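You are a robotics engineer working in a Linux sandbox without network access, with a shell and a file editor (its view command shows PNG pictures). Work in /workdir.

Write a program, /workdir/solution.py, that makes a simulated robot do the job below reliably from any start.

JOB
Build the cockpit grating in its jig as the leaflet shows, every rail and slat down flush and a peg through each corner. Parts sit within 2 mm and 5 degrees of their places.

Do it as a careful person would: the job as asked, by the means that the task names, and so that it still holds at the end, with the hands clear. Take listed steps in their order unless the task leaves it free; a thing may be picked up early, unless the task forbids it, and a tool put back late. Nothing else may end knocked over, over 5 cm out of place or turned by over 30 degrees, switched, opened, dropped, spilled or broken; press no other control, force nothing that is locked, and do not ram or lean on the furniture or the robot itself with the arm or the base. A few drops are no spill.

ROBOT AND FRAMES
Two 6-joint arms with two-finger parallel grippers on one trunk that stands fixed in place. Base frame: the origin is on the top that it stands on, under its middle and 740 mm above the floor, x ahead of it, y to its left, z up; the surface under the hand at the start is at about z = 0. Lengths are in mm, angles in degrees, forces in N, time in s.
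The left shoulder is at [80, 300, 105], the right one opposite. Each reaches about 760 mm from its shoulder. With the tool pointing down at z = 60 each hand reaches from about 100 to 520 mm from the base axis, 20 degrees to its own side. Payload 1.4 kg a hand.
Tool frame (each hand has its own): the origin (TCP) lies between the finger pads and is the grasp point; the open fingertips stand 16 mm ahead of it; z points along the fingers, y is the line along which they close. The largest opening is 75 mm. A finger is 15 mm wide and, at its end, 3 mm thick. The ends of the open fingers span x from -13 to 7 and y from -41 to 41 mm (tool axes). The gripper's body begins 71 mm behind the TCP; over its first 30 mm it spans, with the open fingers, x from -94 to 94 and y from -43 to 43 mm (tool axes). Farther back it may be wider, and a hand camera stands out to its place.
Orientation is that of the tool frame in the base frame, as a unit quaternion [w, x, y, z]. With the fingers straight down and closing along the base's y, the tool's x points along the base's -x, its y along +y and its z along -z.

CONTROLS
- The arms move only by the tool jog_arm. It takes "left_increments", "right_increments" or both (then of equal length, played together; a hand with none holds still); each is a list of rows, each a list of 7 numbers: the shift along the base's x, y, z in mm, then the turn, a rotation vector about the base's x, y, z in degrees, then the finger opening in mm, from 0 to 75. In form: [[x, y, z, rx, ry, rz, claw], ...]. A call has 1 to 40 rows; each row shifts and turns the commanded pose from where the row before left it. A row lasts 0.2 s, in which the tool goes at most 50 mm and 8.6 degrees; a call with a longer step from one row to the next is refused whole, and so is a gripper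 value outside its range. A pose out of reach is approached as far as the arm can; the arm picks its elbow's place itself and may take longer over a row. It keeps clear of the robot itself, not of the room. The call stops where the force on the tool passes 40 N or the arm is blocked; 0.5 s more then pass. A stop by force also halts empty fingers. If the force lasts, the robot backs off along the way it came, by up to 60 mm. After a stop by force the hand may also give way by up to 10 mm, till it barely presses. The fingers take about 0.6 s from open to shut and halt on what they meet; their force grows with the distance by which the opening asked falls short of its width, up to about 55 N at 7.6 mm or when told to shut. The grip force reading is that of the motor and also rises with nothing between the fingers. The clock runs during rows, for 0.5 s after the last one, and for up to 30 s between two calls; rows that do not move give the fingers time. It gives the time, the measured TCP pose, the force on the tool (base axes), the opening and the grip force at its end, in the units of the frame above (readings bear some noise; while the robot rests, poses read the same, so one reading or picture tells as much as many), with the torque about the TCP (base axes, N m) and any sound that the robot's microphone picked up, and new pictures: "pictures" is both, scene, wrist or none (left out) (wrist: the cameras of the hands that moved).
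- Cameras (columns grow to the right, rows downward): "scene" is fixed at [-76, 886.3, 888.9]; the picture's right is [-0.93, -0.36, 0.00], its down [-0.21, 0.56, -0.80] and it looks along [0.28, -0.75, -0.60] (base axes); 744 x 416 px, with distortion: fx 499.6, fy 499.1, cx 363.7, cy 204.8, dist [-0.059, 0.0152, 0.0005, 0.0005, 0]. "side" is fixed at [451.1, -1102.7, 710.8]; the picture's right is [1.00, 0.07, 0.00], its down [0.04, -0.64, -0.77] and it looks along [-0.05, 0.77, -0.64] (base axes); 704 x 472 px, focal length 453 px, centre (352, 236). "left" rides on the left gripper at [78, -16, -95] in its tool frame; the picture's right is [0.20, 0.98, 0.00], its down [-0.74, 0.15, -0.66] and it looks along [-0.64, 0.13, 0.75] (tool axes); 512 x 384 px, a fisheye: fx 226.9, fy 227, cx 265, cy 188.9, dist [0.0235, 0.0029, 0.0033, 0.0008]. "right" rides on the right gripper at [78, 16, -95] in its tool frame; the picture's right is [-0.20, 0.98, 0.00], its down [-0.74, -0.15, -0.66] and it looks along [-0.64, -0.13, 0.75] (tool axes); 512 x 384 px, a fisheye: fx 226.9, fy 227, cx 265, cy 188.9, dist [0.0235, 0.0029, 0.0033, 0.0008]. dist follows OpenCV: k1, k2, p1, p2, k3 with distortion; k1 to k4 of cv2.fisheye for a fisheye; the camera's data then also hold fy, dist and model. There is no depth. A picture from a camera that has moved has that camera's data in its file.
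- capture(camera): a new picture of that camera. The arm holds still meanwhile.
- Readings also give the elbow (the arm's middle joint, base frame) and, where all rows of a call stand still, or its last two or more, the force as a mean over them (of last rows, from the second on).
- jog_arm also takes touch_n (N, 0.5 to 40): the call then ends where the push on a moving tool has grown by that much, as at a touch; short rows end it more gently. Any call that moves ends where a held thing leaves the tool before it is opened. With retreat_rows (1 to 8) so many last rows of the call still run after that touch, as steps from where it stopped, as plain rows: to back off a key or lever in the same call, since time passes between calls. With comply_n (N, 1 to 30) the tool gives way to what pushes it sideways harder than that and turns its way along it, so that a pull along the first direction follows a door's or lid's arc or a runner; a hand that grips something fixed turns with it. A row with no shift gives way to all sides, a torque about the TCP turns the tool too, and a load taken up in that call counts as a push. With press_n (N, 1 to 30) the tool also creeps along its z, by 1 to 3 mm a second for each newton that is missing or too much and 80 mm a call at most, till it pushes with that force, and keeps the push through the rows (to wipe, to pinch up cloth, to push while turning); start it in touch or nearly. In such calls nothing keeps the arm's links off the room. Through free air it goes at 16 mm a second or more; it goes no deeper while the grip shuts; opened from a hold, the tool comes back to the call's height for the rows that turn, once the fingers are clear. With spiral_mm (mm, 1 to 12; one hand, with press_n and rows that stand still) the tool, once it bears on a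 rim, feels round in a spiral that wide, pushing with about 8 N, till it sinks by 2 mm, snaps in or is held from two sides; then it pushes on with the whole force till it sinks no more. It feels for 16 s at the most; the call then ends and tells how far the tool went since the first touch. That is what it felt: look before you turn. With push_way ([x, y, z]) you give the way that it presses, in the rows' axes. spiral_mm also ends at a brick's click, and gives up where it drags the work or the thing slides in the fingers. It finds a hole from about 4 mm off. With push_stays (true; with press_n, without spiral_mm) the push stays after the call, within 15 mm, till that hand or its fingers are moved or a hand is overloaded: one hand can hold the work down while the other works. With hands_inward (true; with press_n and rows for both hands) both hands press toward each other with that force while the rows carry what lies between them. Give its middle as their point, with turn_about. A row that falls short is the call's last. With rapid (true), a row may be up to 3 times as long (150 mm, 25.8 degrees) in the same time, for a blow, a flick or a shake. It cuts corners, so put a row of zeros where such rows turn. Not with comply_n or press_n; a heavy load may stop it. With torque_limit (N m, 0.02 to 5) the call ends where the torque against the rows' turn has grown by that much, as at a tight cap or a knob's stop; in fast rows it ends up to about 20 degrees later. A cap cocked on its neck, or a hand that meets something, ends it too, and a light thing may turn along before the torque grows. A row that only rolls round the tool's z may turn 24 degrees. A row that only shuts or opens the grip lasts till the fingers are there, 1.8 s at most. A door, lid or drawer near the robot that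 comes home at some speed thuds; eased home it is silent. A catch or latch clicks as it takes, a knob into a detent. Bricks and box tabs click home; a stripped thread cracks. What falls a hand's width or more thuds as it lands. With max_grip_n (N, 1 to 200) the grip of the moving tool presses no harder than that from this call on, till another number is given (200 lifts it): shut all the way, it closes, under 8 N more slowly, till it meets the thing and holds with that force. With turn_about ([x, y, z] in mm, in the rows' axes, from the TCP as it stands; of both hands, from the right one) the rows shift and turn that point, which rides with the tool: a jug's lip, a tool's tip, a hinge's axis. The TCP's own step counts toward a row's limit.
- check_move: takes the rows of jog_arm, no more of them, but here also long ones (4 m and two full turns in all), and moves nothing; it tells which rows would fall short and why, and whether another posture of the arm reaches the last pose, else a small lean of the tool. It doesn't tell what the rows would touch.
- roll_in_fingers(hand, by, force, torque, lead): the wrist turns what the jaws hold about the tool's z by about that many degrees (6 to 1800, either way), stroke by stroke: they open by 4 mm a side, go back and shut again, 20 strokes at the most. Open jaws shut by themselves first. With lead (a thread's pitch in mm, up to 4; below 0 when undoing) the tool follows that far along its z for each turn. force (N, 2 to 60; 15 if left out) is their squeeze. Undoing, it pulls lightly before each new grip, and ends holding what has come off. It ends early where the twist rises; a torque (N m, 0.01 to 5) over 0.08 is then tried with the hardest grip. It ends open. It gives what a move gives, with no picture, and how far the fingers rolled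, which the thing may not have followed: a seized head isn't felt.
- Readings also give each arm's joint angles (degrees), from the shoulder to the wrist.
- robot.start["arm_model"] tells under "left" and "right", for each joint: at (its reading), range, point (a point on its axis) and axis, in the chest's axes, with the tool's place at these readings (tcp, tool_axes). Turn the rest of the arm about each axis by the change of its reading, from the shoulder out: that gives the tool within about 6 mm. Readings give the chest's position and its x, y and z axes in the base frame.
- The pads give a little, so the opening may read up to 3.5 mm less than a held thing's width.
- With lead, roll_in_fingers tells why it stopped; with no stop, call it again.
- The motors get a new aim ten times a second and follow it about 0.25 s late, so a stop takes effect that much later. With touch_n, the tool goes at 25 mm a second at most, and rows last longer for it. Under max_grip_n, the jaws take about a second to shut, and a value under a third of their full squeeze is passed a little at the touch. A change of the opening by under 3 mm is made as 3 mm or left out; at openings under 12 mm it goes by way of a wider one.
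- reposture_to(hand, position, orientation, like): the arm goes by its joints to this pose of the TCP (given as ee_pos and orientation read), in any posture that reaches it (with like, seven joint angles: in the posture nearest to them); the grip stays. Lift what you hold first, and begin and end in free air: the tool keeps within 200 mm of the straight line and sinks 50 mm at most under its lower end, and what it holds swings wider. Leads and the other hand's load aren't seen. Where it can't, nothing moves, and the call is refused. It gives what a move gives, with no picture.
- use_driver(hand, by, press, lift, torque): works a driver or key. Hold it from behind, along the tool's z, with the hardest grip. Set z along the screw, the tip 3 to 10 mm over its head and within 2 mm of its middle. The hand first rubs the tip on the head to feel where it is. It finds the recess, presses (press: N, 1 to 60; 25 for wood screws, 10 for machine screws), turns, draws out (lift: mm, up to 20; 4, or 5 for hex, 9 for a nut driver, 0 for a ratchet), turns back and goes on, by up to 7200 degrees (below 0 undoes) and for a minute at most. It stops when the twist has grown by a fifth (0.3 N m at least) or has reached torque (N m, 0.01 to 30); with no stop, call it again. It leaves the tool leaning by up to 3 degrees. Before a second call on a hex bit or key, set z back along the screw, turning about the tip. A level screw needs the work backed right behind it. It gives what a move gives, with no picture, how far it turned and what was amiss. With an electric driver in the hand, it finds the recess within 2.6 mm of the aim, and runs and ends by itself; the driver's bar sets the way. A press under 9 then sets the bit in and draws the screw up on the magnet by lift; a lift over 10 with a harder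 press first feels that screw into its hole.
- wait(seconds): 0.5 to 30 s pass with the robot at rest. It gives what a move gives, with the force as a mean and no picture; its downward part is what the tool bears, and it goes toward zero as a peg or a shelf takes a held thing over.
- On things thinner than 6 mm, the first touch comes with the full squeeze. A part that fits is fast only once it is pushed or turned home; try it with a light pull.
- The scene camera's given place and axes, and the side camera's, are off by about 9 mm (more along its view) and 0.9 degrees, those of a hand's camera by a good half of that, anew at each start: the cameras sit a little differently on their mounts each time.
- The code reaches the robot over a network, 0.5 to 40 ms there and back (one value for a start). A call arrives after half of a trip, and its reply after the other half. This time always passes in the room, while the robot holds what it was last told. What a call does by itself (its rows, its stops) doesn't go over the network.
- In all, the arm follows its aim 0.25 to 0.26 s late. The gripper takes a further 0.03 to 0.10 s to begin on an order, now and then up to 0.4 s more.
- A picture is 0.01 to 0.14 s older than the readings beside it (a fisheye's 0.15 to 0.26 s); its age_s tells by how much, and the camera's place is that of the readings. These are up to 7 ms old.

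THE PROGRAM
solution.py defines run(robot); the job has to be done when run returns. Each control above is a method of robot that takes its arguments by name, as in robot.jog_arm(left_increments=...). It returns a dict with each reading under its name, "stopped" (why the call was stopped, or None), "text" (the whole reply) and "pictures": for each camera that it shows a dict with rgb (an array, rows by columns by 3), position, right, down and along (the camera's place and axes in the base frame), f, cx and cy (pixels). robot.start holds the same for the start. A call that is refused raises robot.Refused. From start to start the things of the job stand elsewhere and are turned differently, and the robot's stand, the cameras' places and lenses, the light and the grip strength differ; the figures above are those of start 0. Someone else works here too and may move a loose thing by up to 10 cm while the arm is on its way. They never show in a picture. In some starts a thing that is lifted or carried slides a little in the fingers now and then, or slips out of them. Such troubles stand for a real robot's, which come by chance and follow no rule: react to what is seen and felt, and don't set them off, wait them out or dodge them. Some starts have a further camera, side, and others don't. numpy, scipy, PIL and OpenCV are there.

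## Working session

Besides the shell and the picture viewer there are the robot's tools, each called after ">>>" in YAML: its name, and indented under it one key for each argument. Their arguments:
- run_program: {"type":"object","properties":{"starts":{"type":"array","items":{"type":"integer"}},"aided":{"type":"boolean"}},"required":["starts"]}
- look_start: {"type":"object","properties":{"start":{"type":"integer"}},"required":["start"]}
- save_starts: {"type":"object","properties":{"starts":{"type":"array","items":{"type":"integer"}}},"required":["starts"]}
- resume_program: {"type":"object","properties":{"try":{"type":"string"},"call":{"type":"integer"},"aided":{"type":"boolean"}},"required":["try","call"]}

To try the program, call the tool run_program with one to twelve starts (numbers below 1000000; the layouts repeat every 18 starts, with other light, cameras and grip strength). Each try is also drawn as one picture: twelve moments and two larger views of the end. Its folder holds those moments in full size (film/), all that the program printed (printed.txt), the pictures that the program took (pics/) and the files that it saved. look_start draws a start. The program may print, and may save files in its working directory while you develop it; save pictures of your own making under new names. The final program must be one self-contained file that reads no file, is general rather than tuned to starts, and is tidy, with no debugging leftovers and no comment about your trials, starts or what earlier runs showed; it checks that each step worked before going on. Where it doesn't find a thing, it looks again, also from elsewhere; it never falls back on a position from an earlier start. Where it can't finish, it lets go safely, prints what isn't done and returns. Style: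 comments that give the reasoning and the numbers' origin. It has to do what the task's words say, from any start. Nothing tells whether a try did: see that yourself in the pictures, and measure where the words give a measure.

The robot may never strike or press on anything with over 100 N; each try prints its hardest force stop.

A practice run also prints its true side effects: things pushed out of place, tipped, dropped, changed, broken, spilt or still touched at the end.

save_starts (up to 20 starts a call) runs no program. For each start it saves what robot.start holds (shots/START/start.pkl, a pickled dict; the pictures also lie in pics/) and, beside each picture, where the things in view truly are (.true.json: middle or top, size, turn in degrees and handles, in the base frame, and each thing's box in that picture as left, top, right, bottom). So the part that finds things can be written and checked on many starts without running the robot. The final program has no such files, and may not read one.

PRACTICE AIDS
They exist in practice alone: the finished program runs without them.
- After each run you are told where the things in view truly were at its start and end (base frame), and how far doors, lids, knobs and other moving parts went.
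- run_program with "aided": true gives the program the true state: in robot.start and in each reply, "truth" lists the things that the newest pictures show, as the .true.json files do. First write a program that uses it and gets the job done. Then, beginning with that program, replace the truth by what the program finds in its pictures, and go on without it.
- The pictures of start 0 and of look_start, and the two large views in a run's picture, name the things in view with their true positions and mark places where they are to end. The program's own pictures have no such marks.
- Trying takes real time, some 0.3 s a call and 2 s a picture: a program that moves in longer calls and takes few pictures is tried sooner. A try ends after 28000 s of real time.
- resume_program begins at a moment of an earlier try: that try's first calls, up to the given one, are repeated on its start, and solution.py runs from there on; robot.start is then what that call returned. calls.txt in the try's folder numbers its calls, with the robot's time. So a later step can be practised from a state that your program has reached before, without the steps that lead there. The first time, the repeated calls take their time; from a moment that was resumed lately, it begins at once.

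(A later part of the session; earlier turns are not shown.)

```bash
cd /workdir && cat src/45_search.py src/50_arm.py
```

```text
# ---------------------------------------------------------------- finding things

IS_BENCH, IS_WOOD, IS_TEAK, IS_PALE, IS_PAPER = range(5)


class Chart:
    """A grid over all of the bench that the arms can reach."""
    LOW, HIGH = np.array([-250.0, -1150]), np.array([1000.0, 1150])

    def __init__(self, cell):
        self.cell, self.size = cell, tuple(((self.HIGH - self.LOW) / cell).astype(int))

    def xy(self):
        return self.LOW + self.cell * np.moveaxis(np.indices(self.size), 0, -1)

    def index(self, points):
        cells = np.nan_to_num((points[..., :2] - self.LOW) / self.cell + 0.5).astype(int)
        return cells[..., 0].clip(0, self.size[0] - 1), cells[..., 1].clip(0, self.size[1] - 1)

    def fill(self, image, points, value):
        """Set the cells under the convex hull of these points."""
        corners = ((points[:, :2] - self.LOW) / self.cell * 16)[:, ::-1].round().astype(np.int32)
        return cv2.fillConvexPoly(image, cv2.convexHull(corners), float(value), shift=4)

    def outline(self, points):
        return self.fill(np.zeros(self.size, np.uint8), points, 1) > 0

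    def grow(self, image, by):
        size = 2 * round(by / self.cell) + 1
        disc = cv2.getStructuringElement(cv2.MORPH_ELLIPSE, (size, size))
        return cv2.dilate(image.astype(np.float32), disc).astype(image.dtype)

    def paint(self, views, stuff, heights, screens=()):
        """For each cell how much it looks like this stuff at all of these heights; 0.5 where unseen.

        What stands upright covers its cell at each height, whereas its slanted image beside the cell
        doesn't. Near views from above count most. Screens are tall things that hide the bench.
        """
        total, weights = np.zeros(self.size), np.zeros(self.size)
        for view in views:
            near = np.nonzero(np.hypot(*np.moveaxis(self.xy - view.eye[:2], -1, 0)) < 1.9 * view.eye[2])
            value, weight = 1.0, 1.0
            for z in heights:
                points = np.c_[self.xy[near], np.full(len(near[0]), z)]
                pixels = view.project(points)
                value = np.minimum(value, look_up(view.stuff[stuff], pixels) / 255)
                weight = weight * ramp(view.margin(pixels), 2, 6)
            distance = np.linalg.norm(points - view.eye, axis=1)
            if screens:
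                weight *= cast(screens, view.eye, (points - view.eye) / distance[:, None])[2] < 0
            weight *= (view.eye[2] / distance) ** 3 * (350 / distance) ** 2
            total[near] += weight * value
            weights[near] += weight
        return (total + 0.5e-3) / (weights + 1e-3)

    def match(self, layers, centres, template, angles):
        """Lay a template on each centre at each angle; the best score (0 to 1) of each, and its pose.

        A template's rows are x, y, layer and weight, which is negative where the layer is to be empty.
        """
        cells = np.flatnonzero(centres)
        weights = (template[:, 3] / np.abs(template[:, 3]).sum()).astype(np.float32)
        flat = np.array(layers, np.float32).ravel() - 0.5
        scores = np.zeros((len(angles), len(cells)))
        for row, angle in zip(scores, angles):
            steps = (template[:, :2] @ rot_z(angle)[:2, :2].T / self.cell).round()
            offsets = (steps @ [self.size[1], 1] + template[:, 2] * centres.size).astype(int)
            row += 0.5 + flat.take(cells[:, None] + offsets, mode="clip") @ weights
        places = np.c_[self.xy.reshape(-1, 2)[cells], 0 * cells]
        return scores.max(0), pose(rot_z(angles[scores.argmax(0)]), places)


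def group(xs, ys, weight, layer=0):
    """Rows of a template that share this weight."""
    points = np.array(list(itertools.product(xs, ys)), float)
    return np.c_[points, np.tile([layer, weight / len(points)], (len(points), 1))]


def oblong(length, width, gap):
    """The template of an oblong whose edges are tested `gap` inside and outside."""
    x, y, both = length / 2, width / 2, np.array([-1, 1])
    along, across = np.linspace(gap - x, x - gap, 14), np.linspace(gap - y, y - gap, 3)
    return np.concatenate([group(along, across, 0.3), group(along, both * (y + gap), -0.3),
                           *(group(both * (x + k * gap), across, -np.sign(k) * 0.1) for k in (-2.5, -1, 1, 2.5))])


def disc(radius):
    ring = Dowel.ring(np.arange(8) * np.pi / 4)[:, :2]
    return np.concatenate([np.c_[ring * radius * share, np.tile([0, weight], (8, 1))]
                           for share, weight in ((0, 0.5), (0.45, 1), (1.7, -1.2))])


def sight_jig(view):
    """How well one view shows the jig's board, and where it seems to lie."""
    chart = Chart(8.0)
    board = chart.paint([view], IS_PALE, [BOARD_TOP])
    centres = cv2.blur(board, (15, 15)) > 0.6
    if not centres.any():
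        return 0.0, None
    scores, poses = chart.match([board], centres, oblong(*2 * SHAPES[JIG].hi[:2], 16), np.arange(-90, 90, 3) * DEG)
    return scores.max(), poses[scores.argmax()]


def align_jig(view, T):
    """Tilt and shift the jig till its board covers the pale pixels, by breeding from the best draws.

    An uncalibrated camera is some degrees off, too far for the edges to be told from their neighbours'.
    """
    v, u = (k * 5 for k in np.nonzero(view.free[::5, ::5] > 3))
    rays = view.rays(np.c_[u, v])

    def inside(poses, rays):
        """How far within the board's outline each ray meets its plane."""
        eye, rays = apply(inverse(poses), view.eye)[..., None, :], rays @ poses[..., :3, :3]
        at = eye + rays * (BOARD_TOP - eye[..., 2:]) / np.minimum(rays[..., 2:], -1e-3)
        return (SHAPES[JIG].hi[:2] - np.abs(at[..., :2])).min(-1)

    near = np.abs(inside(T, rays)) < 60
    pale = view.stuff[IS_PALE][v[near], u[near]] / 255 - 0.4
    rng = np.random.default_rng(0)
    scale = spread(5, [20, 20, 25])
    mean, covariance = np.zeros(6), np.diag(scale ** 2)
    for _ in range(14):
        draws = rng.multivariate_normal(mean, covariance, 300)
        poses = T @ pose(rot_x(draws[:, 0]) @ rot_y(draws[:, 1]) @ rot_z(draws[:, 2]), draws[:, 3:])
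        best = np.argsort(((draws / scale) ** 2).sum(1) - ramp(inside(poses, rays[near]), -5, 5) @ pale)[:45]
        covariance = (draws[best] - mean).T @ (draws[best] - mean) / len(best)
        mean = draws[best].mean(0)
    return poses[best[0]]


ON_THE_BENCH = spread([0.03, 0.03, 2.5], [3, 3, 0.1])
# The pictures bear out 0.7 to 1 of the edges of a thing that is there, and up to 0.45 of one that isn't.
SURE = 0.55


def calibrate_on_jig(scene, views):
    """Find the jig and, from it, both arms' errors."""
    sightings = [sight_jig(view) for view in views]
    for k in np.argsort([-score for score, _ in sightings]):
        view, (score, T) = views[k], sightings[k]
        if score < 0.72:
            break
        T = align_jig(view, T)
        trial = Thing(JIG, T)
        if confirm(scene, [view], trial, spread(1.5, [4, 4, 10])) < 0.5:
            continue
        if not scene.jig:
            scene.add(Thing(JIG, pose(rot_z(heading(T)), T[:3, 3] * [1, 1, 0])), ON_THE_BENCH * [1, 1, 10, 30, 30, 1])
        jig = scene.jig
        seen = inverse(view.T) @ trial.T @ pose(rot_z(np.pi * (trial.T[:3, 0] @ jig.T[:3, 0] < 0)))
        for _ in range(2):
            view.reset()
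            scene.place_roughly(view, jig, view.T @ seen, spread(2.0, 8.0))
        scene.observe(view, tries=2)


def confirm(scene, views, thing, doubt):
    """Fit a supposed thing to the views that show it best; the share of its edges that they bear out."""
    covariance, matched, count = np.diag(doubt ** 2), 0.0, 0
    others = [other for other in scene.things if other.kind != JIG or thing.kind != JIG]
    for view in sorted(views, key=lambda view: -view.sight_of(thing))[:3]:
        T = view.T
        edges = view.best_fit([thing], block_diag(np.diag(spread(0.1, 0.7) ** 2), covariance), [*others, thing])
        view.T = T
        if edges:
            covariance = edges.covariance[6:, 6:]
            share, n = edges.agreement(thing)
            matched, count = matched + share * n, count + n
    return matched / (count + 5)


def find_leaflet(scene, views):
    """The card leans back, so its template has a row of points on each of several levels."""
    chart, levels = Chart(8.0), np.array([12, 60, 110, 160])
    layers = [chart.paint(views, IS_PAPER, [z]) for z in levels] + [chart.paint(views, IS_BENCH, [0])]
    half, back = SHAPES[LEAFLET].hi[1], levels * LEAFLET_LEAN[0, 2] / LEAFLET_LEAN[2, 2]
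    along, beside = np.linspace(15 - half, half - 15, 12), np.array([-20 - half, 20 + half])
    template = np.concatenate([group([x], ys, weight, k) for k, x in enumerate(back)
                               for ys, weight in ((along, 1), (beside, -0.7))]
                              + [group([-12], along, 1, len(levels)), group([12], along, -1, len(levels))])
    centres = (layers[0] > 0.5) & chart.grow(layers[-1] > 0.6, 30)
    if centres.any():
        scores, poses = chart.match(layers, centres, template, np.arange(0, 360, 3) * DEG)
        leaflet = Thing(LEAFLET, poses[scores.argmax()] @ LEAFLET_LEAN)
        if scores.max() > 0.68:
            confirm(scene, views, leaflet, spread([0.4, 0.4, 2], [6, 6, 1]))
            scene.add(leaflet, spread(0.4, [3, 3, 1]))


def find_bench(scene, views):
    """The outline of the blue patch round the jig. The benches next to it hold wooden things too."""
    chart = Chart(8.0)
    blue = (chart.paint(views, IS_BENCH, [0], scene.of_kind(LEAFLET)) > 0.7) | chart.outline(scene.jig.corners)
    blue = ~chart.grow(~blue, 8)
    _, labels, stats, _ = cv2.connectedComponentsWithStats(blue.astype(np.uint8))
    largest = labels == 1 + stats[1:, cv2.CC_STAT_AREA].argmax()
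    scene.bench = cv2.convexHull(chart.xy[largest].astype(np.float32))[:, 0]


def hole_is_dark(views, rack, x):
    """An empty hole shows under half of the brightness of the wood beside it, a peg in it more."""
    points, trial = apply(rack.T, np.array([[x, 0, 20], [x - 14, 0, 20], [x + 14, 0, 20]])), Thing(PEG, rack.T @ shift(x))
    ratios, weights = [0.0], [0.05]
    for view in views:
        hole, *beside = look_up(view.rgb[..., 1], view.project(points)).astype(float)
        ratios.append(min(1, hole / max(*beside, 1)))
        weights.append(view.sight_of(trial) ** 3 * (view.margin(view.project(points)).min() > 3))
    return np.average(ratios, weights=weights) < 0.55


def find_parts(scene, views):
    """Look for the things of the kit that are absent, in what the known ones leave unexplained.

    Returns the places where something wooden seems to be that couldn't be made out.
    """
    chart, screens, unclear = Chart(2.5), scene.of_kind(LEAFLET), []
    board, bench = chart.outline(scene.jig.corners), chart.outline(scene.bench)
    stops = np.any([chart.outline(apply(scene.jig.T, box_corners(lo, hi)))
                    for lo, hi in zip(SHAPES[JIG].los[1:], SHAPES[JIG].his[1:])], axis=0)

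    def candidates(kinds, heights, least):
        """Score, kind, size, place and the resting poses of that size, for all that matches a template."""
        layer = np.where(board, chart.paint(views, IS_TEAK, np.add(heights, BOARD_TOP)),
                         chart.paint(views, IS_WOOD, heights, screens))
        known = chart.grow(np.any([stops, ~bench] + [chart.outline(thing.corners) for thing in scene.things
                                                     if thing.kind != JIG], axis=0), 3)
        layer[known] = np.minimum(layer[known], 0.4)
        centres = (layer > 0.55) & ~known
        for kind in kinds if centres.any() else ():
            rests = resting_poses(kind)[:1] if max(heights) > BAR_HEIGHT else resting_poses(kind)[kind == PEG:]
            sizes = [tuple(np.ptp(Thing(kind, T).corners, axis=0)[:2].round()) for T in rests]
            for size in set(sizes):
                template = oblong(*size, 4.0 if size[1] > 15 else 3.0) if size[0] > size[1] else disc(size[0] / 2)
                scores, poses = chart.match([layer], centres, template, np.arange(0, 180, 2.5) * DEG)
                poses[:, 2, 3] = BOARD_TOP * board[centres]
                options = [T for T, own in zip(rests, sizes) if own == size]
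                yield from ((score, kind, size, T, options) for score, T in zip(scores, poses) if score > least)

    def search(kinds, heights, least, doubt):
        kinds = [kind for kind in kinds if scene.absent(kind)]
        found = sorted(candidates(kinds, heights, least), key=lambda entry: -entry[0]) if kinds else []
        while found:
            # All kinds and postures that explain this patch about as well are rivals for it.
            best, kind, _, T, options = found[0]
            patch, rivals = chart.grow(chart.outline(Thing(kind, T @ options[0]).corners), 5), {}
            here = [patch[chart.index(entry[3][:3, 3])] for entry in found]
            for score, kind, size, T, options in itertools.compress(found, here):
                if score > best - 0.05:
                    rivals.setdefault((kind, size), [Thing(kind, T @ rest) for rest in options])
            trials = sum(rivals.values(), [])
            shares = [confirm(scene, views, trial, doubt) + 0.04 * (trial.T[2, 2] > 0.9) for trial in trials]
            winner, sure = trials[np.argmax(shares)], max(shares) > SURE
            if sure:
                scene.add(winner, ON_THE_BENCH)
            else:
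                unclear.append(winner.centre)
            found = [entry for entry, inside in zip(found, here)
                     if scene.absent(entry[1]) and not (inside and (sure or entry[1:3] in rivals))]

    search((*BARS, RACK), (5, 15), 0.75, ON_THE_BENCH)
    for rack, x in itertools.product(scene.of_kind(RACK), RACK_HOLES):
        peg = Thing(PEG, rack.T @ shift(x, 0, RACK_FLOOR))
        if scene.absent(PEG) and all(other.distance(peg.centre[None]) > 3 for other in scene.of_kind(PEG)):
            if not hole_is_dark(views, rack, x):
                scene.add(peg, ON_THE_BENCH)
    search([PEG], (7, 17, 27), 0.68, 2 * ON_THE_BENCH)
    search([PEG], (6,), 0.75, ON_THE_BENCH * [1, 1, 4, 1, 1, 1])
    return [place for place in unclear if min(thing.distance(place[None]) for thing in scene.things) > 5]
# ---------------------------------------------------------------- driving an arm

class Mishap(Exception):
    """A step didn't go as planned; the job goes on from what is then seen."""


class Arm:
    """One arm: what it was told, what it reads and what it holds.

    The joints are springs with dry friction. A joint that moves trails its `aim` by its
    friction, and sags under the load. The `sag`, and the `drag` by which the friction is more than usual, are learnt on the way.
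    """
    PLAY = 0.12 * DEG                                              # a joint's smallest useful step
    STIFFNESS = np.array([80, 80, 80, 10, 10, 10]) * 1e3           # N mm a radian, from pressing on the jig

    def __init__(self, robot, calibration):
        self.robot, self.calibration, self.hand = robot, calibration, calibration.hand
        self.reply = robot.start
        self.q = read_joints(self.reply, self.hand)
        self.aim, self.way, self.sag, self.drag = self.q.copy(), np.zeros(6), np.zeros(6), np.zeros(6)
        self.claw, self.load = min(self.opening, 75.0), None
        # By how much the last picture showed the hand to be off its calibrated pose; it holds nearby.
        self.drift = np.eye(4)

    @property
    def opening(self):
        return self.reply[self.hand + "_grip_width"]

    @property
    def tool(self):
        return self.drift @ self.calibration.tool(self.q, self.way)

    @property
    def hold(self):
        """The load's pose in the tool frame."""
        return self.calibration.mount() @ self.load.grasp

    def joints(self, T):
        """The readings at this tool pose, once the backlash is taken up on the way there."""
        T = inverse(self.drift) @ T
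        step = self.calibration.joints(T, self.way) - self.q
        return self.calibration.joints(T, np.where(np.abs(step) > self.PLAY, np.sign(step), self.way))

    def friction(self, q):
        """How far each joint trails a slow aim; the shoulder's friction grows with the torque on it."""
        torque = abs(self.calibration.gravity_torque(q)[0] + Calibration.MEAN_TORQUE[0])
        return np.maximum(np.array([0.18, 0.17 + 0.056 * torque, 0.42, 0.3, 0.28, 0.25]) * DEG + self.drag, 0.05 * DEG)

    def play(self, aims, claw=None):
        """Run a row for each of these commanded joint angles."""
        if not np.isfinite(aims).all():
            raise Mishap("a pose is out of reach")
        self.claw = self.claw if claw is None else float(claw)
        chain = [self.aim]
        for aim in np.clip(aims, JOINT_MIN - 1.5 * DEG, JOINT_MAX + 1.5 * DEG):
            chain += list(np.linspace(chain[-1], aim, 2 + int(self.length([chain[-1], aim], 46, 8)[0]))[1:])
        for first in range(0, len(chain) - 1, 40):
            chunk = chain[first:first + 41]
            rows = [[*twist[3:].tolist(), *(twist[:3] / DEG).tolist(), self.claw] for twist in self.twists(chunk)]
            self.reply = self.robot.jog_arm(**{self.hand + "_increments": rows})
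            self.follow_backlash(chunk, read_joints(self.reply, self.hand))
            cut_short = self.reply["stopped"] or re.search("out of reach|would meet", self.reply["text"])
            # After a stop the robot goes on from where it is.
            self.aim = self.q.copy() if cut_short else chunk[-1]
            if self.load and self.opening < self.load.width - 5:
                raise Mishap(f"the {self.load.thing.kind} slipped out")
            if cut_short:
                raise Mishap("the arm was stopped")

    def twists(self, points):
        poses = forward(self.hand, np.array(points))
        return np.array([twist_between(a, b, a[:3, 3]) for a, b in zip(poses, poses[1:])])

    def length(self, points, stride, turn):
        """How many rows of so many millimetres and degrees each step between these joint angles takes."""
        return (np.linalg.norm(self.twists(points).reshape(-1, 2, 3), axis=2) / [turn * DEG, stride]).max(1)

    def follow_backlash(self, aims, end):
        """Note the sense in which each joint moved last on its way to `end`."""
        trail, slack = [self.q], 1.8 * self.friction(end)
        for aim in aims[1:-1]:
            trail.append(np.clip(trail[-1], aim - self.sag - slack, aim - self.sag + slack))
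        for step in np.diff([*trail, end], axis=0):
            self.way = np.clip(self.way + step / self.PLAY, -1, 1)
        self.q = end

    def paced(self, points, stride):
        """Joint angles along a polyline, one for each row, eased at both ends."""
        points = np.array([self.q, *points])
        fine = np.concatenate([np.linspace(a, b, 8, endpoint=False) for a, b in zip(points, points[1:])] + [points[-1:]])
        along = np.r_[0, np.cumsum(self.length(fine, stride, min(6.5, stride / 3)) + 1e-9)]
        pace = np.r_[0.4, np.ones(max(0, int(along[-1] - 0.5))), 0.75, 0.35]
        return np.array([np.interp(np.cumsum(pace) / pace.sum() * along[-1], along, joint) for joint in fine.T]).T

    def follow(self, points, stride=38.0, claw=None):
        """Go along a polyline of joint angles through free air, with each aim ahead by the friction."""
        if not np.isfinite(points).all():
            raise Mishap("a pose is out of reach")
        aims, q, sense, lead = [], self.q, np.zeros(6), self.aim - self.q
        for goal in self.paced(points, stride):
            sense = np.where(np.abs(goal - q) > self.PLAY, np.sign(goal - q), sense)
            q = np.where(sense * (goal - q) > 0, goal, q)
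            aims.append(q + np.where(sense, self.sag + self.friction(goal) * sense, lead))
        self.play(aims, claw)
        # A third of a miss is put down to each of sag, friction, and stick and slip.
        lesson = np.clip(q - self.q, -DEG, DEG) / 3
        self.sag += np.abs(sense) * lesson
        self.drag = 0.9 * self.drag + sense * lesson

    def glide(self, T, stride=12.0, within=np.inf):
        """Go straight to a tool pose, and correct till the fingertips are within so many millimetres of it."""
        start = self.tool
        self.follow([self.joints(blend(start, T, share)) for share in (1 / 3, 2 / 3, 1)], stride)
        for _ in range(3):
            if self.miss(T) > within:
                self.follow([self.joints(T)], stride)

    def miss(self, T):
        """How far the fingertips, or the corners of the load, are from where they would be at this tool pose."""
        points = apply(self.hold, self.load.thing.box) if self.load else TIP[None]
        return np.linalg.norm(apply(self.tool, points) - apply(T, points), axis=1).max()

    def strain(self, q, point, force):
        """What to add to an aim so that the hand, staying at q, pushes with this force at this point."""
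        frames = links(self.hand, q)
        point = apply(frames[-1] @ inverse(self.calibration.tool(q)), point)
        return np.array([T[:3, axis] @ np.cross(point - T[:3, 3], force)
                         for T, axis in zip(frames, (2, 1, 1, 1, 0, 2))]) / self.STIFFNESS

    def work(self, steps):
        """Go through steps in touch with something: each a tool pose, a point, the force there, and its rows."""
        aims, last, lead = [self.aim], self.q, self.aim - self.q - self.sag
        for T, point, force, rows in steps:
            q = self.joints(T)
            strain = self.strain(q, point, force)
            # The lead over a joint's friction changes sides as far as the joint is to move or push the other way.
            friction = self.friction(q)
            lead = np.clip(lead + 3 * (q - last + strain), -friction, friction)
            aims += list(np.linspace(aims[-1], q + self.sag + lead + strain, rows + 1)[1:])
            last = q
        self.play(aims[1:])

    def relax(self):
        """Stop pushing."""
        self.play(np.linspace(self.aim, self.q + self.sag, 3)[1:])

    def grip(self, claw):
        self.play([self.aim], claw)

    def raised(self, T, height):
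        """This tool pose lifted, and leant outward as little as the arm's reach demands."""
        tip = apply(T, TIP)
        axis = unit(np.cross(tip - ARM_BASE[self.hand], [0, 0, 1]))
        poses = np.array([shift(z=height) @ motion(np.r_[axis * lean * DEG, 0, 0, 0], tip) @ T for lean in range(40)])
        return poses[np.argmax(np.minimum(joint_room(self.joints(poses)), DEG))]

    def view(self):
        picture = self.robot.capture(camera=self.hand)["pictures"][self.hand]
        return View(picture, self.calibration, self.q, self.way, self.opening)
```

```bash
cd /workdir && cat src/55_room.py src/60_plan.py src/65_fitting.py
```

```text
# ---------------------------------------------------------------- keeping clear of things

def finger_outline(heights):
    """Points round a finger at these values of the tool's z, with y = 0 on the pad; the inner ones come first."""
    x0, x1, thickness = (np.interp(heights, FINGER[::-1, 0], column) for column in FINGER[::-1, 1:].T)
    return np.concatenate([np.c_[x, thickness * outer, heights] for outer in (0, 1) for x in (x0, x1)])


def on_both_fingers(points, half_opening):
    points = points + np.multiply.outer(half_opening, [0, 1, 0])[..., None, :]
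    return np.concatenate([points, points * [1, -1, 1]], -2)


FINGER_END = finger_outline(np.array([19.5, 16, 12, 6, 0, -7, -14, -22]))
FINGER_ROOT = finger_outline(np.array([-32, -44, -56]))
# The gripper's lower edges, and the camera's housing, a ball of 17 mm.
HAND_BODY = np.array([(x, y, -60) for x in np.linspace(-105, 5, 5) for y in np.linspace(-50, 50, 5) if x in (-105, 5) or abs(y) == 50]
                     + [(-105, y, -85) for y in (-50, 0, 50)], float)
CAMERA_BALL = np.r_[17 * np.eye(3), -17 * np.eye(3), [[12, 0, 12], [-40, 0, 10]]] + [0, 0, -5]
# Balls of 40 mm along the forearm and the wrist: the link, and the place in it.
ARM_BALLS = ((2, (120, 0, 60)), (2, (180, 0, 60)), (3, (0, 0, 0)), (4, (0, 0, 0)), (5, (0, 0, -50)))
TALL = 1000


class Room:
    """Height maps of what the hands must keep clear of: a fine one for the fingers' ends, a generous one for the rest."""
    FINE, COARSE = Chart(1.5), Chart(4.0)

    def __init__(self, scene, *without):
        self.calibrations = scene.calibrations
        blocks = []
        for thing in scene.things:
            if thing.kind == JIG:
                blocks += [apply(thing.T, box_corners(lo, hi)) for lo, hi in zip(thing.shape.los, thing.shape.his)]
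            elif thing.kind == LEAFLET:
                # Nothing reaches under the card, and its stand is as long as the card's shadow and half again.
                slopes = [apply(thing.T, box_corners([-6, -214, z], [0, 214, z])) for z in np.linspace(0, 300, 21)]
                back = thing.T[:3, 0] * [1, 1, 0] * 270
                blocks += [np.r_[low, high, slopes[0] + back] for low, high in zip(slopes, slopes[1:])]
            elif thing not in without:
                blocks += self.bar_blocks(thing)
        ring = Dowel.ring(np.arange(16) * np.pi / 8)
        blocks.append(ring * 55 + [0, 0, TALL])                                 # the post between the arms
        for base in ARM_BASE.values():
            blocks += [base * [1, 1, 0] + ring * 62 + [0, 0, TALL], base * [1, 1, 0] + box_corners([-35, -100, 0], [35, 100, 10])]
        # Other benches with things on them adjoin this one, and a wall runs behind it.
        wall = scene.bench[:, 0].max() + 25
        blocks.append(box_corners([wall, Chart.LOW[1], 0], [*Chart.HIGH, TALL]))
        self.fine, self.coarse = (self.draw(chart, blocks, scene.bench, margin)
                                  for chart, margin in ((self.FINE, 1.5), (self.COARSE, 12)))

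    @staticmethod
    def bar_blocks(thing):
        """An upright part as it is, laps and all; any other as its box."""
        if thing.kind in (LONG_RAIL, SHORT_RAIL) and thing.T[2, 2] > 0.9:
            return [apply(thing.T, box_corners(lo, hi)) for lo, hi in zip(thing.shape.los, thing.shape.his)]
        return [apply(thing.T, thing.shape.skin())] if thing.kind == PEG else [thing.corners]

    @staticmethod
    def draw(chart, blocks, bench, margin):
        heights = chart.grow(chart.outline(bench), 16) * np.float32(-50) + 50
        for block in sorted(blocks, key=lambda block: block[:, 2].max()):
            chart.fill(heights, block, block[:, 2].max())
        return chart.grow(heights, margin)

    def clear(self, points, fine=False, floor=0.0):
        """The least height of each set of points over what lies under them."""
        ground = self.fine[self.FINE.index(points)] if fine else self.coarse[self.COARSE.index(points)]
        return (points[..., 2] - np.maximum(ground, floor)).min(-1)

    def headroom(self, hand, q, tools, half_opening, floor=0.0):
        """The clearance of all of the arm but the fingers' ends."""
        calibration = self.calibrations[hand]
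        body = np.r_[HAND_BODY, CAMERA_BALL + calibration.nominal[:3, 3]]
        frames = links(hand, q)
        balls = np.stack([apply(frames[link], place) for link, place in ARM_BALLS], -2)
        rims = np.concatenate([balls + step for step in ([30, 0, -40], [-30, 0, -40], [0, 30, -40], [0, -30, -40])], -2)
        # The arm doesn't stand in its own way.
        rims[..., 2] += 2 * TALL * (np.linalg.norm((rims - ARM_BASE[hand])[..., :2], axis=-1) < 80)
        parts = apply(tools, body), apply(tools, on_both_fingers(FINGER_ROOT, half_opening)), rims
        return self.clear(np.concatenate(parts, -2), floor=floor)

    def rate(self, hand, tools, widths):
        """The cost of gripping or letting go at these tool poses, infinite if impossible, and the gap for each finger."""
        calibration = self.calibrations[hand]
        costs, gaps = np.full(len(tools), np.inf), np.zeros(len(tools))
        # The fingers come from above and close about level.
        at = np.flatnonzero((tools[:, 2, 2] < -0.4) & (np.abs(tools[:, 2, 1]) < 0.45))
        at = at[joint_room(solve_joints(hand, tools[at])) > -8 * DEG]
        q = calibration.joints(tools[at])
        spare = joint_room(q)
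        at, q, spare = (values[spare > 2 * DEG] for values in (at, q, spare))
        tools, half = tools[at], np.broadcast_to(widths, len(costs))[at] / 2
        head = self.headroom(hand, q, tools, half + 6)
        cost = np.where(head > 2, 1.5 * ramp(spare, 16 * DEG, 2 * DEG) ** 2 + ramp(head, 16, 2), np.inf)
        # Room beside a finger and along it, the gap that this allows, and what less room would cost.
        free = self.clear(apply(tools, on_both_fingers(FINGER_END, half)), fine=True) > 1
        outer = FINGER_END[len(FINGER_END) // 2:]
        lengthwise = np.repeat([-1, 1], len(outer) // 2)[:, None] * [1, 0, 0]
        for beside, along, gap, penalty in ((4.5, 0, 3.5, np.inf), (9, 1, 5.5, 1.2), (15, 3, 9.0, 0.4)):
            free &= self.clear(apply(tools, on_both_fingers(outer + along * lengthwise, half + beside)), fine=True) > 1
            cost[~free] += penalty
            gaps[at[free]] = gap
        costs[at] = cost
        return costs, gaps

    def clearance(self, arm, q, half_opening, floor=0.0):
        """The clearance of the whole arm and of its load at these joint angles."""
        tools = arm.calibration.tool(q)
        points = on_both_fingers(FINGER_END[::2], half_opening)
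        if arm.load:
            lo, hi = arm.load.thing.shape.lo, arm.load.thing.shape.hi
            points = np.r_[points, apply(arm.hold, np.linspace(box_corners(lo, hi)[:4], box_corners(lo, hi)[4:], 11).reshape(-1, 3))]
        return np.minimum(self.headroom(arm.hand, q, tools, half_opening, floor), self.clear(apply(tools, points), floor=floor))

    def route(self, arm, goal, half_opening):
        """Joint angles to pass on the way to a goal: the best of many ways through two points drawn toward a high posture."""
        rng = np.random.default_rng(0)
        shares = np.clip(np.sort(rng.uniform(-0.4, 1.4, (250, 2, 6)), axis=1), 0, 1)
        together = rng.random(len(shares)) < 0.6
        shares[together] = shares[together][..., :1]
        vias = arm.q + shares * (goal - arm.q)
        high = np.c_[rng.uniform(-20, 25, len(vias)), rng.uniform(-15, 20, len(vias)), rng.uniform(-30, -5, len(vias))] * DEG
        pull = rng.random((len(vias), 1, 1)) ** 2 * rng.uniform(0.5, 1, (len(vias), 2, 1))
        vias[..., 1:4] += pull * (high[:, None] - vias[..., 1:4])
        ways = np.concatenate([np.broadcast_to(arm.q, (len(vias), 1, 6)), vias, np.broadcast_to(goal, (len(vias), 1, 6))], 1)
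        q = np.concatenate([np.linspace(ways[:, k], ways[:, k + 1], 14, axis=1) for k in range(3)], 1)
        # Someone may have stood a peg anywhere. The ends of the way are given, so no more room than theirs is asked.
        clear = self.clearance(arm, q, half_opening, floor=PEG_LENGTH)
        tips = apply(arm.calibration.tool(q), TIP)
        steps = np.linalg.norm(np.diff(tips, axis=1), axis=2) + 60 * np.abs(np.diff(q, axis=1)).max(2)
        gone = np.pad(np.cumsum(steps, axis=1), ((0, 0), (1, 0)))
        wanted = np.minimum(np.minimum(clear[:, :1] + 0.1 * gone, clear[:, -1:] + 0.1 * (gone[:, -1:] - gone)), 24)
        lack = (wanted - clear).max(1)
        # A load is carried low, so that it wouldn't fall far.
        best = np.argmin(40 * np.maximum(lack, 0) + gone[:, -1] + 3 * bool(arm.load) * tips[..., 2].mean(1))
        if lack[best] > 18:
            raise Mishap("no free way")
        return ways[best, 1:]
# ---------------------------------------------------------------- choosing grips and ways

def seat(x, y, yaw=0):
    return pose(rot_z(yaw * DEG), (x, y, BOARD_TOP))


# The parts' places in the jig's frame, in the leaflet's order; the rails' pockets face inward.
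SEATS = {LONG_RAIL: [seat(0, 90, 180), seat(0, -90)],
         SHORT_RAIL: [seat(-132, 0, -90), seat(132, 0, 90)],
         PEG: [seat(x, y) for x in (-132, 132) for y in (-90, 90)],
         BEARER: [seat(0, k * PITCH) for k in (-1, 0, 1)],
         SLAT: [seat(k * PITCH, 0, 90) for k in range(-2, 3)]}
# What it costs to pick a part up and set it down once more, in the units of `Room.rate`.
TRIP = 2.2
# A part to fetch; the hand, and the part's turn, grip and width; the places where it may go, the cost of going
# on from each, the numbers of the seats that lead the list; and points to keep away from.
Trip = collections.namedtuple("Trip", "thing hand turn grip width places values seats shun", defaults=[()])
Push = collections.namedtuple("Push", "thing hand tools end")


def about_middle(kind, R):
    middle = Thing(kind, None).middle
    return pose(R, middle - R @ middle)


class Grips:
    """The ways to hold a kind of part: tool poses in its frame with their widths and costs, and the part's symmetries."""

    def __init__(self, kind):
        self.kind, rows = kind, []
        if kind == PEG:
            turns = [rot_x(flip) @ rot_z(yaw * DEG) for flip in (0, np.pi) for yaw in range(0, 360, 15)]
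            for pitch in (-30, -20, -10, 0, 10, 20, 30, 40, 46, 51, 54, 57):
                # The middle of the pads' ends lies on the axis, so that they hold the 14 mm that stay above the rails.
                R = rot_y(-pitch * DEG) @ DOWN
                rows.append((pose(R, [0, 0, 28.5] - R @ [0, 0, 9]), 2 * PEG_RADIUS, (abs(pitch - 10) / 45) ** 2))
        else:
            handed = kind in (LONG_RAIL, SHORT_RAIL)
            turns = [np.eye(3)] if handed else [np.eye(3), rot_z(np.pi)]
            rows = [row for k in range(4) for end in range(1 + handed)
                    for row in self.bar_grips(about_middle(kind, rot_x(k * np.pi / 2) @ rot_z(end * np.pi)), k)]
        self.poses, self.widths, self.costs = map(np.array, zip(*rows))
        self.turns = np.array([about_middle(kind, R) for R in turns])

    def askew(self, angle):
        """The symmetries, leant either way along the line on which the fingers close; the squeeze rights the part."""
        pivot = np.array([0, 0, 28.5 if self.kind == PEG else BAR_HEIGHT / 2])
        return np.concatenate([self.turns @ motion(np.r_[sign * angle, np.zeros(5)], pivot) for sign in (-1, 1)])

    def bar_grips(self, face, quarters):
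        """Grips on the full wood between two notches, from above the face that this turn brings up."""
        shape = SHAPES[self.kind]
        _, width, height = np.abs(face[:3, :3] @ (shape.hi - shape.lo))
        top = (BAR_HEIGHT + height) / 2
        outline = finger_outline(np.linspace(FINGER[0, 0], -10, 60))
        for pitch, (depth, weakness) in itertools.product((-20, -10, 0, 10, 20, 30, 38, 44), ((17, 0), (12, 0.3), (9, 0.8), (6.5, 2.5))):
            R = rot_y(-pitch * DEG) @ DOWN
            x, _, z = (outline @ R.T).T
            sunk = x[z < z.min() + depth]
            for along in np.array([-1.5, -0.5, 0.5, 1.5]) * PITCH:
                T = pose(R, (along - (sunk.min() + sunk.max()) / 2, 0, top - depth - z.min()))
                yield face @ T, width, weakness + 0.9 * (abs(along) > PITCH) + (abs(pitch - 5) / 45) ** 2


GRIPS = {kind: Grips(kind) for kind in SEATS}


class Planner:
    """Finds the cheapest way for a part to a seat, by way of free spots on the bench if need be.

    One arm seldom reaches both a part and the jig with the same grip: bearers lie on the other arm's
    side, rails may face the wrong way and far parts can only be taken by their near end.
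    """

    def __init__(self, scene):
        self.scene, self.rng = scene, np.random.default_rng(0)
        # Where a hand's fingertips were when something went wrong, and how the hand was turned.
        self.failures = []

    def rate(self, room, hand, tools, widths):
        costs, gaps = room.rate(hand, tools, widths)
        for failed, T in self.failures:
            costs += 1.5 * (failed == hand) * (np.abs((tools - T)[:, :3] * [80, 80, 80, 1]).max((1, 2)) < 25)
        return costs, gaps

    def table(self, room, grips, places, turns):
        """The cost at each place of each hand's grips, with the part taken in each of these turns."""
        parts = []
        for some in np.array_split(places, 1 + len(places) * len(turns) * len(grips.poses) // 12000):
            tools = some[:, None, None] @ turns[:, None] @ grips.poses
            widths = np.broadcast_to(grips.widths, tools.shape[:3]).ravel()
            parts.append([self.rate(room, hand, tools.reshape(-1, 4, 4), widths)[0].reshape(tools.shape[:3]) for hand in HANDS])
        return np.concatenate(parts, 1).swapaxes(0, 1) + grips.costs / 2

    def open_seats(self, kind):
        taken = [thing.seat for thing in self.scene.of_kind(kind)]
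        return [k for k in range(len(SEATS[kind])) if k not in taken]

    def seat_places(self, kind):
        """A peg is let go a little above its seat."""
        return self.scene.jig.T @ np.array(SEATS[kind])[self.open_seats(kind)] @ shift(z=4 * (kind == PEG))

    def spots(self, room, kind, count):
        """Free places on the bench, and what it costs to crowd other things there."""
        low, high = self.scene.bench.min(0), self.scene.bench.max(0)
        xy = self.rng.uniform(low + 40, high - 40, (12 * count, 2))
        reach = np.min([np.linalg.norm(xy - base[:2], axis=1) for base in ARM_BASE.values()], axis=0)
        xy = xy[(reach > 170) & (reach < 560)]
        places = pose(rot_z(self.rng.uniform(0, 2 * np.pi, len(xy))), np.c_[xy, np.zeros(len(xy))])
        costs = self.crowding(room, kind, places)
        best = np.argsort(costs, kind="stable")[:min(count, np.isfinite(costs).sum())]
        return places[best], costs[best]

    @staticmethod
    def crowding(room, kind, places):
        half = SHAPES[kind].hi
        free = [room.clear(apply(places, np.array(list(itertools.product(
            np.linspace(-1, 1, 15) * (half[0] + spare), np.linspace(-1, 1, 4) * (half[1] + spare), [1.0]))))) > 0 for spare in (4, 20)]
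        return np.where(free[0], 0.8 * ~free[1], np.inf)

    def onward(self, room, kind, count, seating):
        """Seats and this many spots; the cost of going on from each; and of each hand's grips to the best of them."""
        grips, places = GRIPS[kind], self.seat_places(kind)
        values = np.zeros(len(places))
        table = self.table(room, grips, places, grips.turns).min(2) + grips.costs / 2
        if count:
            spots, crowding = self.spots(room, kind, count)
            at_spots = self.table(room, grips, spots, grips.turns).min(2)
            places, table = np.r_[places, spots], np.r_[table, at_spots]
            values = np.r_[values, np.full(len(spots), np.inf)]
            for _ in range(3):
                values[-len(spots):] = TRIP + crowding + (at_spots + (table + values[:, None, None]).min(0)).min((1, 2))
            values[:-len(spots)] = 0 if seating else np.inf
        return places, values, (table + values[:, None, None]).min(0)

    def origins(self, thing, turns, *moved):
        """The cost of each grip on a part where it lies, once these others are out of the way."""
        return self.table(Room(self.scene, thing, *moved), GRIPS[thing.kind], thing.T[None], turns)[0]

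    def trip(self, things, askew=0.0, seating=True):
        """The best first trip for any of these parts of one kind, or None. Without `seating` it ends on a spot."""
        grips, room = GRIPS[things[0].kind], Room(self.scene)
        turns = grips.askew(askew) if askew else grips.turns
        origins = np.array([self.origins(thing, turns) for thing in things])
        for count in (0, 250, 900)[not seating:] if np.isfinite(origins).any() else ():
            places, values, onward = self.onward(room, grips.kind, count, seating)
            total = origins + onward[:, None]
            if total.min() < (np.inf if count else TRIP + 2):
                k, hand, turn, grip = np.unravel_index(total.argmin(), total.shape)
                return Trip(things[k], HANDS[hand], turns[turn], grips.poses[grip], grips.widths[grip], places, values,
                            self.open_seats(grips.kind))
        return None

    def clearing(self, things):
        """A trip that takes away another part which is all that keeps one of these from being gripped."""
        for thing, other in itertools.product(things, self.scene.of_kind(*SEATS)):
            if other not in things and other.seat is None and np.linalg.norm(other.centre - thing.centre) < other.radius + 160:
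                if np.isfinite(self.origins(thing, GRIPS[thing.kind].turns, other)).any():
                    trip = self.trip([other], seating=False)
                    if trip:
                        return trip._replace(shun=(thing.centre,))
        return None

    def destination(self, arm, trip, shun, lean=np.eye(4), lift=2):
        """Where to take the load as it is really held: its pose there, the fingers' gap, and the seat's number or None.

        It is to be let go with this `lean` in its own frame; fingers that reach too deep may stop it up to `lift` short.
        """
        room, kind = Room(self.scene), arm.load.thing.kind
        places = trip.places[:, None] @ GRIPS[kind].turns @ lean
        places[..., 2, 3] += trip.places[:, None, 2, 3] - apply(places, arm.load.thing.box)[..., 2].min(-1)
        tools = shift(z=lift) @ places @ inverse(arm.hold)
        costs, gaps = (column.reshape(places.shape[:2])
                       for column in self.rate(room, arm.hand, tools.reshape(-1, 4, 4), arm.load.width))
        spots, extra = trip.places[len(trip.seats):], trip.values.copy()
        extra[len(trip.seats):] += self.crowding(room, kind, spots) + sum(
            5 * (np.linalg.norm(spots[:, :3, 3] - place, axis=1) < 250) for place in shun)
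        costs += extra[:, None] + np.nan_to_num(0.15 * np.abs(arm.joints(tools) - arm.q).sum(-1))
        k, turn = np.unravel_index(costs.argmin(), costs.shape)
        return (places[k, turn], gaps[k, turn], dict(enumerate(trip.seats)).get(k)) if np.isfinite(costs.min()) else None

    def hook_poses(self, room, hand, tips):
        """Tool poses that put the shut fingertips at these points in turn, as upright as reach allows; or None."""
        x, y, _ = (tips - ARM_BASE[hand]).T
        leant = rot_z(np.arctan2(y, x))[:, None] @ rot_y(-np.arange(20, 64) * DEG)
        best, most = None, 3
        for spin in (0, 60, -60, 90, -90):
            R = leant @ rot_z(spin * DEG) @ DOWN
            tools = pose(R, tips[:, None] - R @ TIP)
            reached = joint_room(self.scene.calibrations[hand].joints(tools)) > 3 * DEG
            if reached.any(1).all():
                tools = tools[np.arange(len(tips)), reached.argmax(1)]
                head = room.headroom(hand, self.scene.calibrations[hand].joints(tools), tools, 0.0).min()
                if head > most and room.clear(apply(tools, on_both_fingers(FINGER_END, 3.0)), fine=True).min() > 1:
                    best, most = tools, head
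        return best

    def push(self, things):
        """The best way to swing one of these bars within reach: the bar, the hand, the fingers' poses in its frame, its end pose.

        A bar pushed at d from its middle turns about the point at d - sqrt(d^2 + l^2), with l half its length.
        """
        options = []
        for thing in things:
            room, grips, hi = Room(self.scene, thing), GRIPS[thing.kind], thing.shape.hi
            flat = pose(rot_z(heading(thing.T)), thing.T[:3, 3])
            for d, side, angle in itertools.product(np.array([-0.75, -0.4, 0.4, 0.75]) * hi[0], (-1, 1), (20, 35, 50, 65)):
                pivot = apply(flat, np.array([d - np.sign(d) * np.hypot(d, hi[0]), 0, 0]))
                moves = np.array([motion(np.r_[0, 0, -side * np.sign(d) * a * DEG, 0, 0, 0], pivot) for a in np.linspace(0, angle, 7)])
                if room.clear(apply(moves @ thing.T, thing.shape.skin()) + [0, 0, 2], fine=True).min() > 0:
                    end = moves[-1] @ thing.T
                    reach = min(np.linalg.norm(end[:2, 3] - base[:2]) for base in ARM_BASE.values())
                    cost = min(self.table(room, grips, end[None], grips.turns).min(), 8) + reach / 100 + angle / 60
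                    # A leant finger has to come down 16 mm behind the bar to hook it.
                    tips = apply(moves @ flat, np.array([d, side * (hi[1] + 16), 13]))
                    options.append((cost, thing, room, tips, end))
        for _, thing, room, tips, end in sorted(options, key=lambda option: option[0]):
            for hand in HANDS:
                tools = self.hook_poses(room, hand, tips)
                if tools is not None:
                    return Push(thing, hand, inverse(thing.T) @ tools, end)
        return None

    def viewpoints(self, place, count):
        """Hands and joint angles whose cameras look down on a place from different sides."""
        room, n, found = Room(self.scene), 3000, []
        lean = self.rng.uniform(0, 50 * DEG, n)
        R = rot_z(self.rng.uniform(0, 2 * np.pi, n)) @ rot_y(lean) @ rot_z(self.rng.uniform(0, 2 * np.pi, n)) @ DOWN
        distance = self.rng.uniform(200, 360, n)
        # The fingers cover the picture's lower half, so the place is put 18 degrees above its middle.
        cameras = pose(R @ rot_x(-18 * DEG), place - R[:, :, 2] * distance[:, None])
        for hand, calibration in self.scene.calibrations.items():
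            tools = cameras @ inverse(calibration.mount())
            q = calibration.joints(tools)
            at = np.flatnonzero(joint_room(q) > 4 * DEG)
            free = np.minimum(room.headroom(hand, q[at], tools[at], 0.0), room.clear(apply(tools[at], FINGER_END), floor=PEG_LENGTH))
            found += [(hand, q[k], cameras[k, :3, 3], lean[k] + distance[k] / 500) for k in at[free > 30]]
        chosen = []
        while found and len(chosen) < count:
            chosen.append(min(found, key=lambda new: new[3] + sum(
                ramp(np.linalg.norm(new[2] - old[2]), 160, 0) + (new[0] != old[0]) for old in chosen)))
        return [entry[:2] for entry in chosen]
# ---------------------------------------------------------------- how a part is worked into its seat
# The joints have under half a millimetre of play and no lead-in, and the arm is good to one or
# two. So a part comes down tilted and a little to one side, till its low edge hangs in the opening;
# is pushed across till that edge meets the wall; and is levelled against the wall.
# A step is the part's x, y, z, roll and pitch from its seat, the force on it, and the rows it takes.

ASIDE, PRESS, SHOVE = 4.0, 4.0, 6.0


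def into_corner(ends, sides, roll, pitch):
    """For a bar whose ends meet their walls at the height `ends`, and then its sides at `sides`."""
    return [(ASIDE, ASIDE, ends, roll, -pitch, 0, 0, -PRESS, 3),
            (0, ASIDE, ends - 2, roll, -pitch, -SHOVE, 0, -PRESS, 4),
            (0, ASIDE, sides + 1, roll, 0, -0.6 * SHOVE, 0, -PRESS, 4),
            (0, 0, sides, roll, 0, 0, -SHOVE, -PRESS, 4),
            (0, 0, sides - 3, 0, 0, 0, -SHOVE, -PRESS, 4),
            (0, 0, 0, 0, 0, 0, -0.4 * SHOVE, -6, 3)]


def wiggle(height, sideways, down):
    """Press, with a sideways force that goes round, to free what hangs on an edge."""
    return [(0, 0, height, 0, 0, sideways * np.cos(a), sideways * np.sin(a), -down, 2) for a in np.arange(5) * np.pi / 2]


STOP_HEIGHT, HALF = STOP_TOP - BOARD_TOP, BAR_HEIGHT / 2
FITTING = {
    LONG_RAIL: into_corner(STOP_HEIGHT, STOP_HEIGHT, 7, 1),
    SHORT_RAIL: into_corner(HALF, STOP_HEIGHT, 0, 1.5),
    BEARER: into_corner(BAR_HEIGHT, HALF, 8, 1.5),
    # A slat finds the bearers' notches first, and then slides along in them till its own notches drop over the bearers.
    SLAT: [(ASIDE, ASIDE, BAR_HEIGHT, 8, 0, 0, 0, -PRESS, 3),
           (ASIDE, 0, BAR_HEIGHT - 1, 8, 0, 0, -SHOVE, -PRESS, 4),
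           (ASIDE, 0, BAR_HEIGHT - 4, 0, 0, 0, -SHOVE, -PRESS, 4),
           (ASIDE, 0, HALF + 3, 0, -3, 0, -0.3 * SHOVE, -PRESS, 3),
           (0, 0, HALF + 2, 0, -3, -SHOVE, 0, -PRESS, 6),
           (0, 0, HALF - 3, 0, 0, -0.6 * SHOVE, 0, -PRESS, 4),
           (0, 0, 0, 0, 0, 0, 0, -6, 3)],
    PEG: [(3.5, 0, BAR_HEIGHT - 0.5, 0, -13, 0, 0, -PRESS, 3),
          (0, 0, BAR_HEIGHT - 1, 0, -13, -4, 0, -PRESS, 4),
          (0, 0, BAR_HEIGHT - 4, 0, 0, -3, 0, -0.7 * PRESS, 5)]}


def peck(angle):
    """Take a peg from the upper rail's hole into the lower one's.

    It sticks on the lap between them if it comes down with any force sideways. So it is lifted off the
    lap, nudges the upper rail to where it can spring back from, and goes down free.
    """
    x, y = 5 * np.cos(angle), 5 * np.sin(angle)
    return [(0, 0, HALF + 4.5, 0, 0, 0, 0, 0, 3), (0, 0, HALF + 4.5, 0, 0, x, y, 0, 3), (0, 0, HALF + 4.5, 0, 0, 0, 0, 0, 3),
            (0, 0, HALF, 0, 0, 0, 0, -2, 3), (0, 0, 0, 0, 0, 0, 0, -PRESS, 3), (0, 0, 0, 0, 0, 0, 0, -PRESS, 1)]


def as_steps(rows, along=1, across=1):
    """Offsets from the seat, forces and rows, mirrored by these two signs."""
    rows = np.array(rows) * [along, across, 1, across, along, along, across, 1, 1]
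    return [(pose(rot_y(row[4] * DEG) @ rot_x(row[3] * DEG), row[:3]), row[5:8], int(row[8])) for row in rows]


def fitting_steps(kind, along, across):
    """The first step is where the part touches down."""
    if kind == PEG:
        # A peg has no length or width, so its second sign stands for a quarter turn of the way in.
        turn = pose(rot_z((1 - across) * np.pi / 4))
        return [(turn @ offset @ inverse(turn), turn[:3, :3] @ force, rows)
                for offset, force, rows in as_steps(FITTING[PEG] + peck(0), along)]
    return as_steps(FITTING[kind] + wiggle(0, 4, 9) + [(0, 0, 0, 0, 0, 0, 0, -5, 2)], along, across)
```

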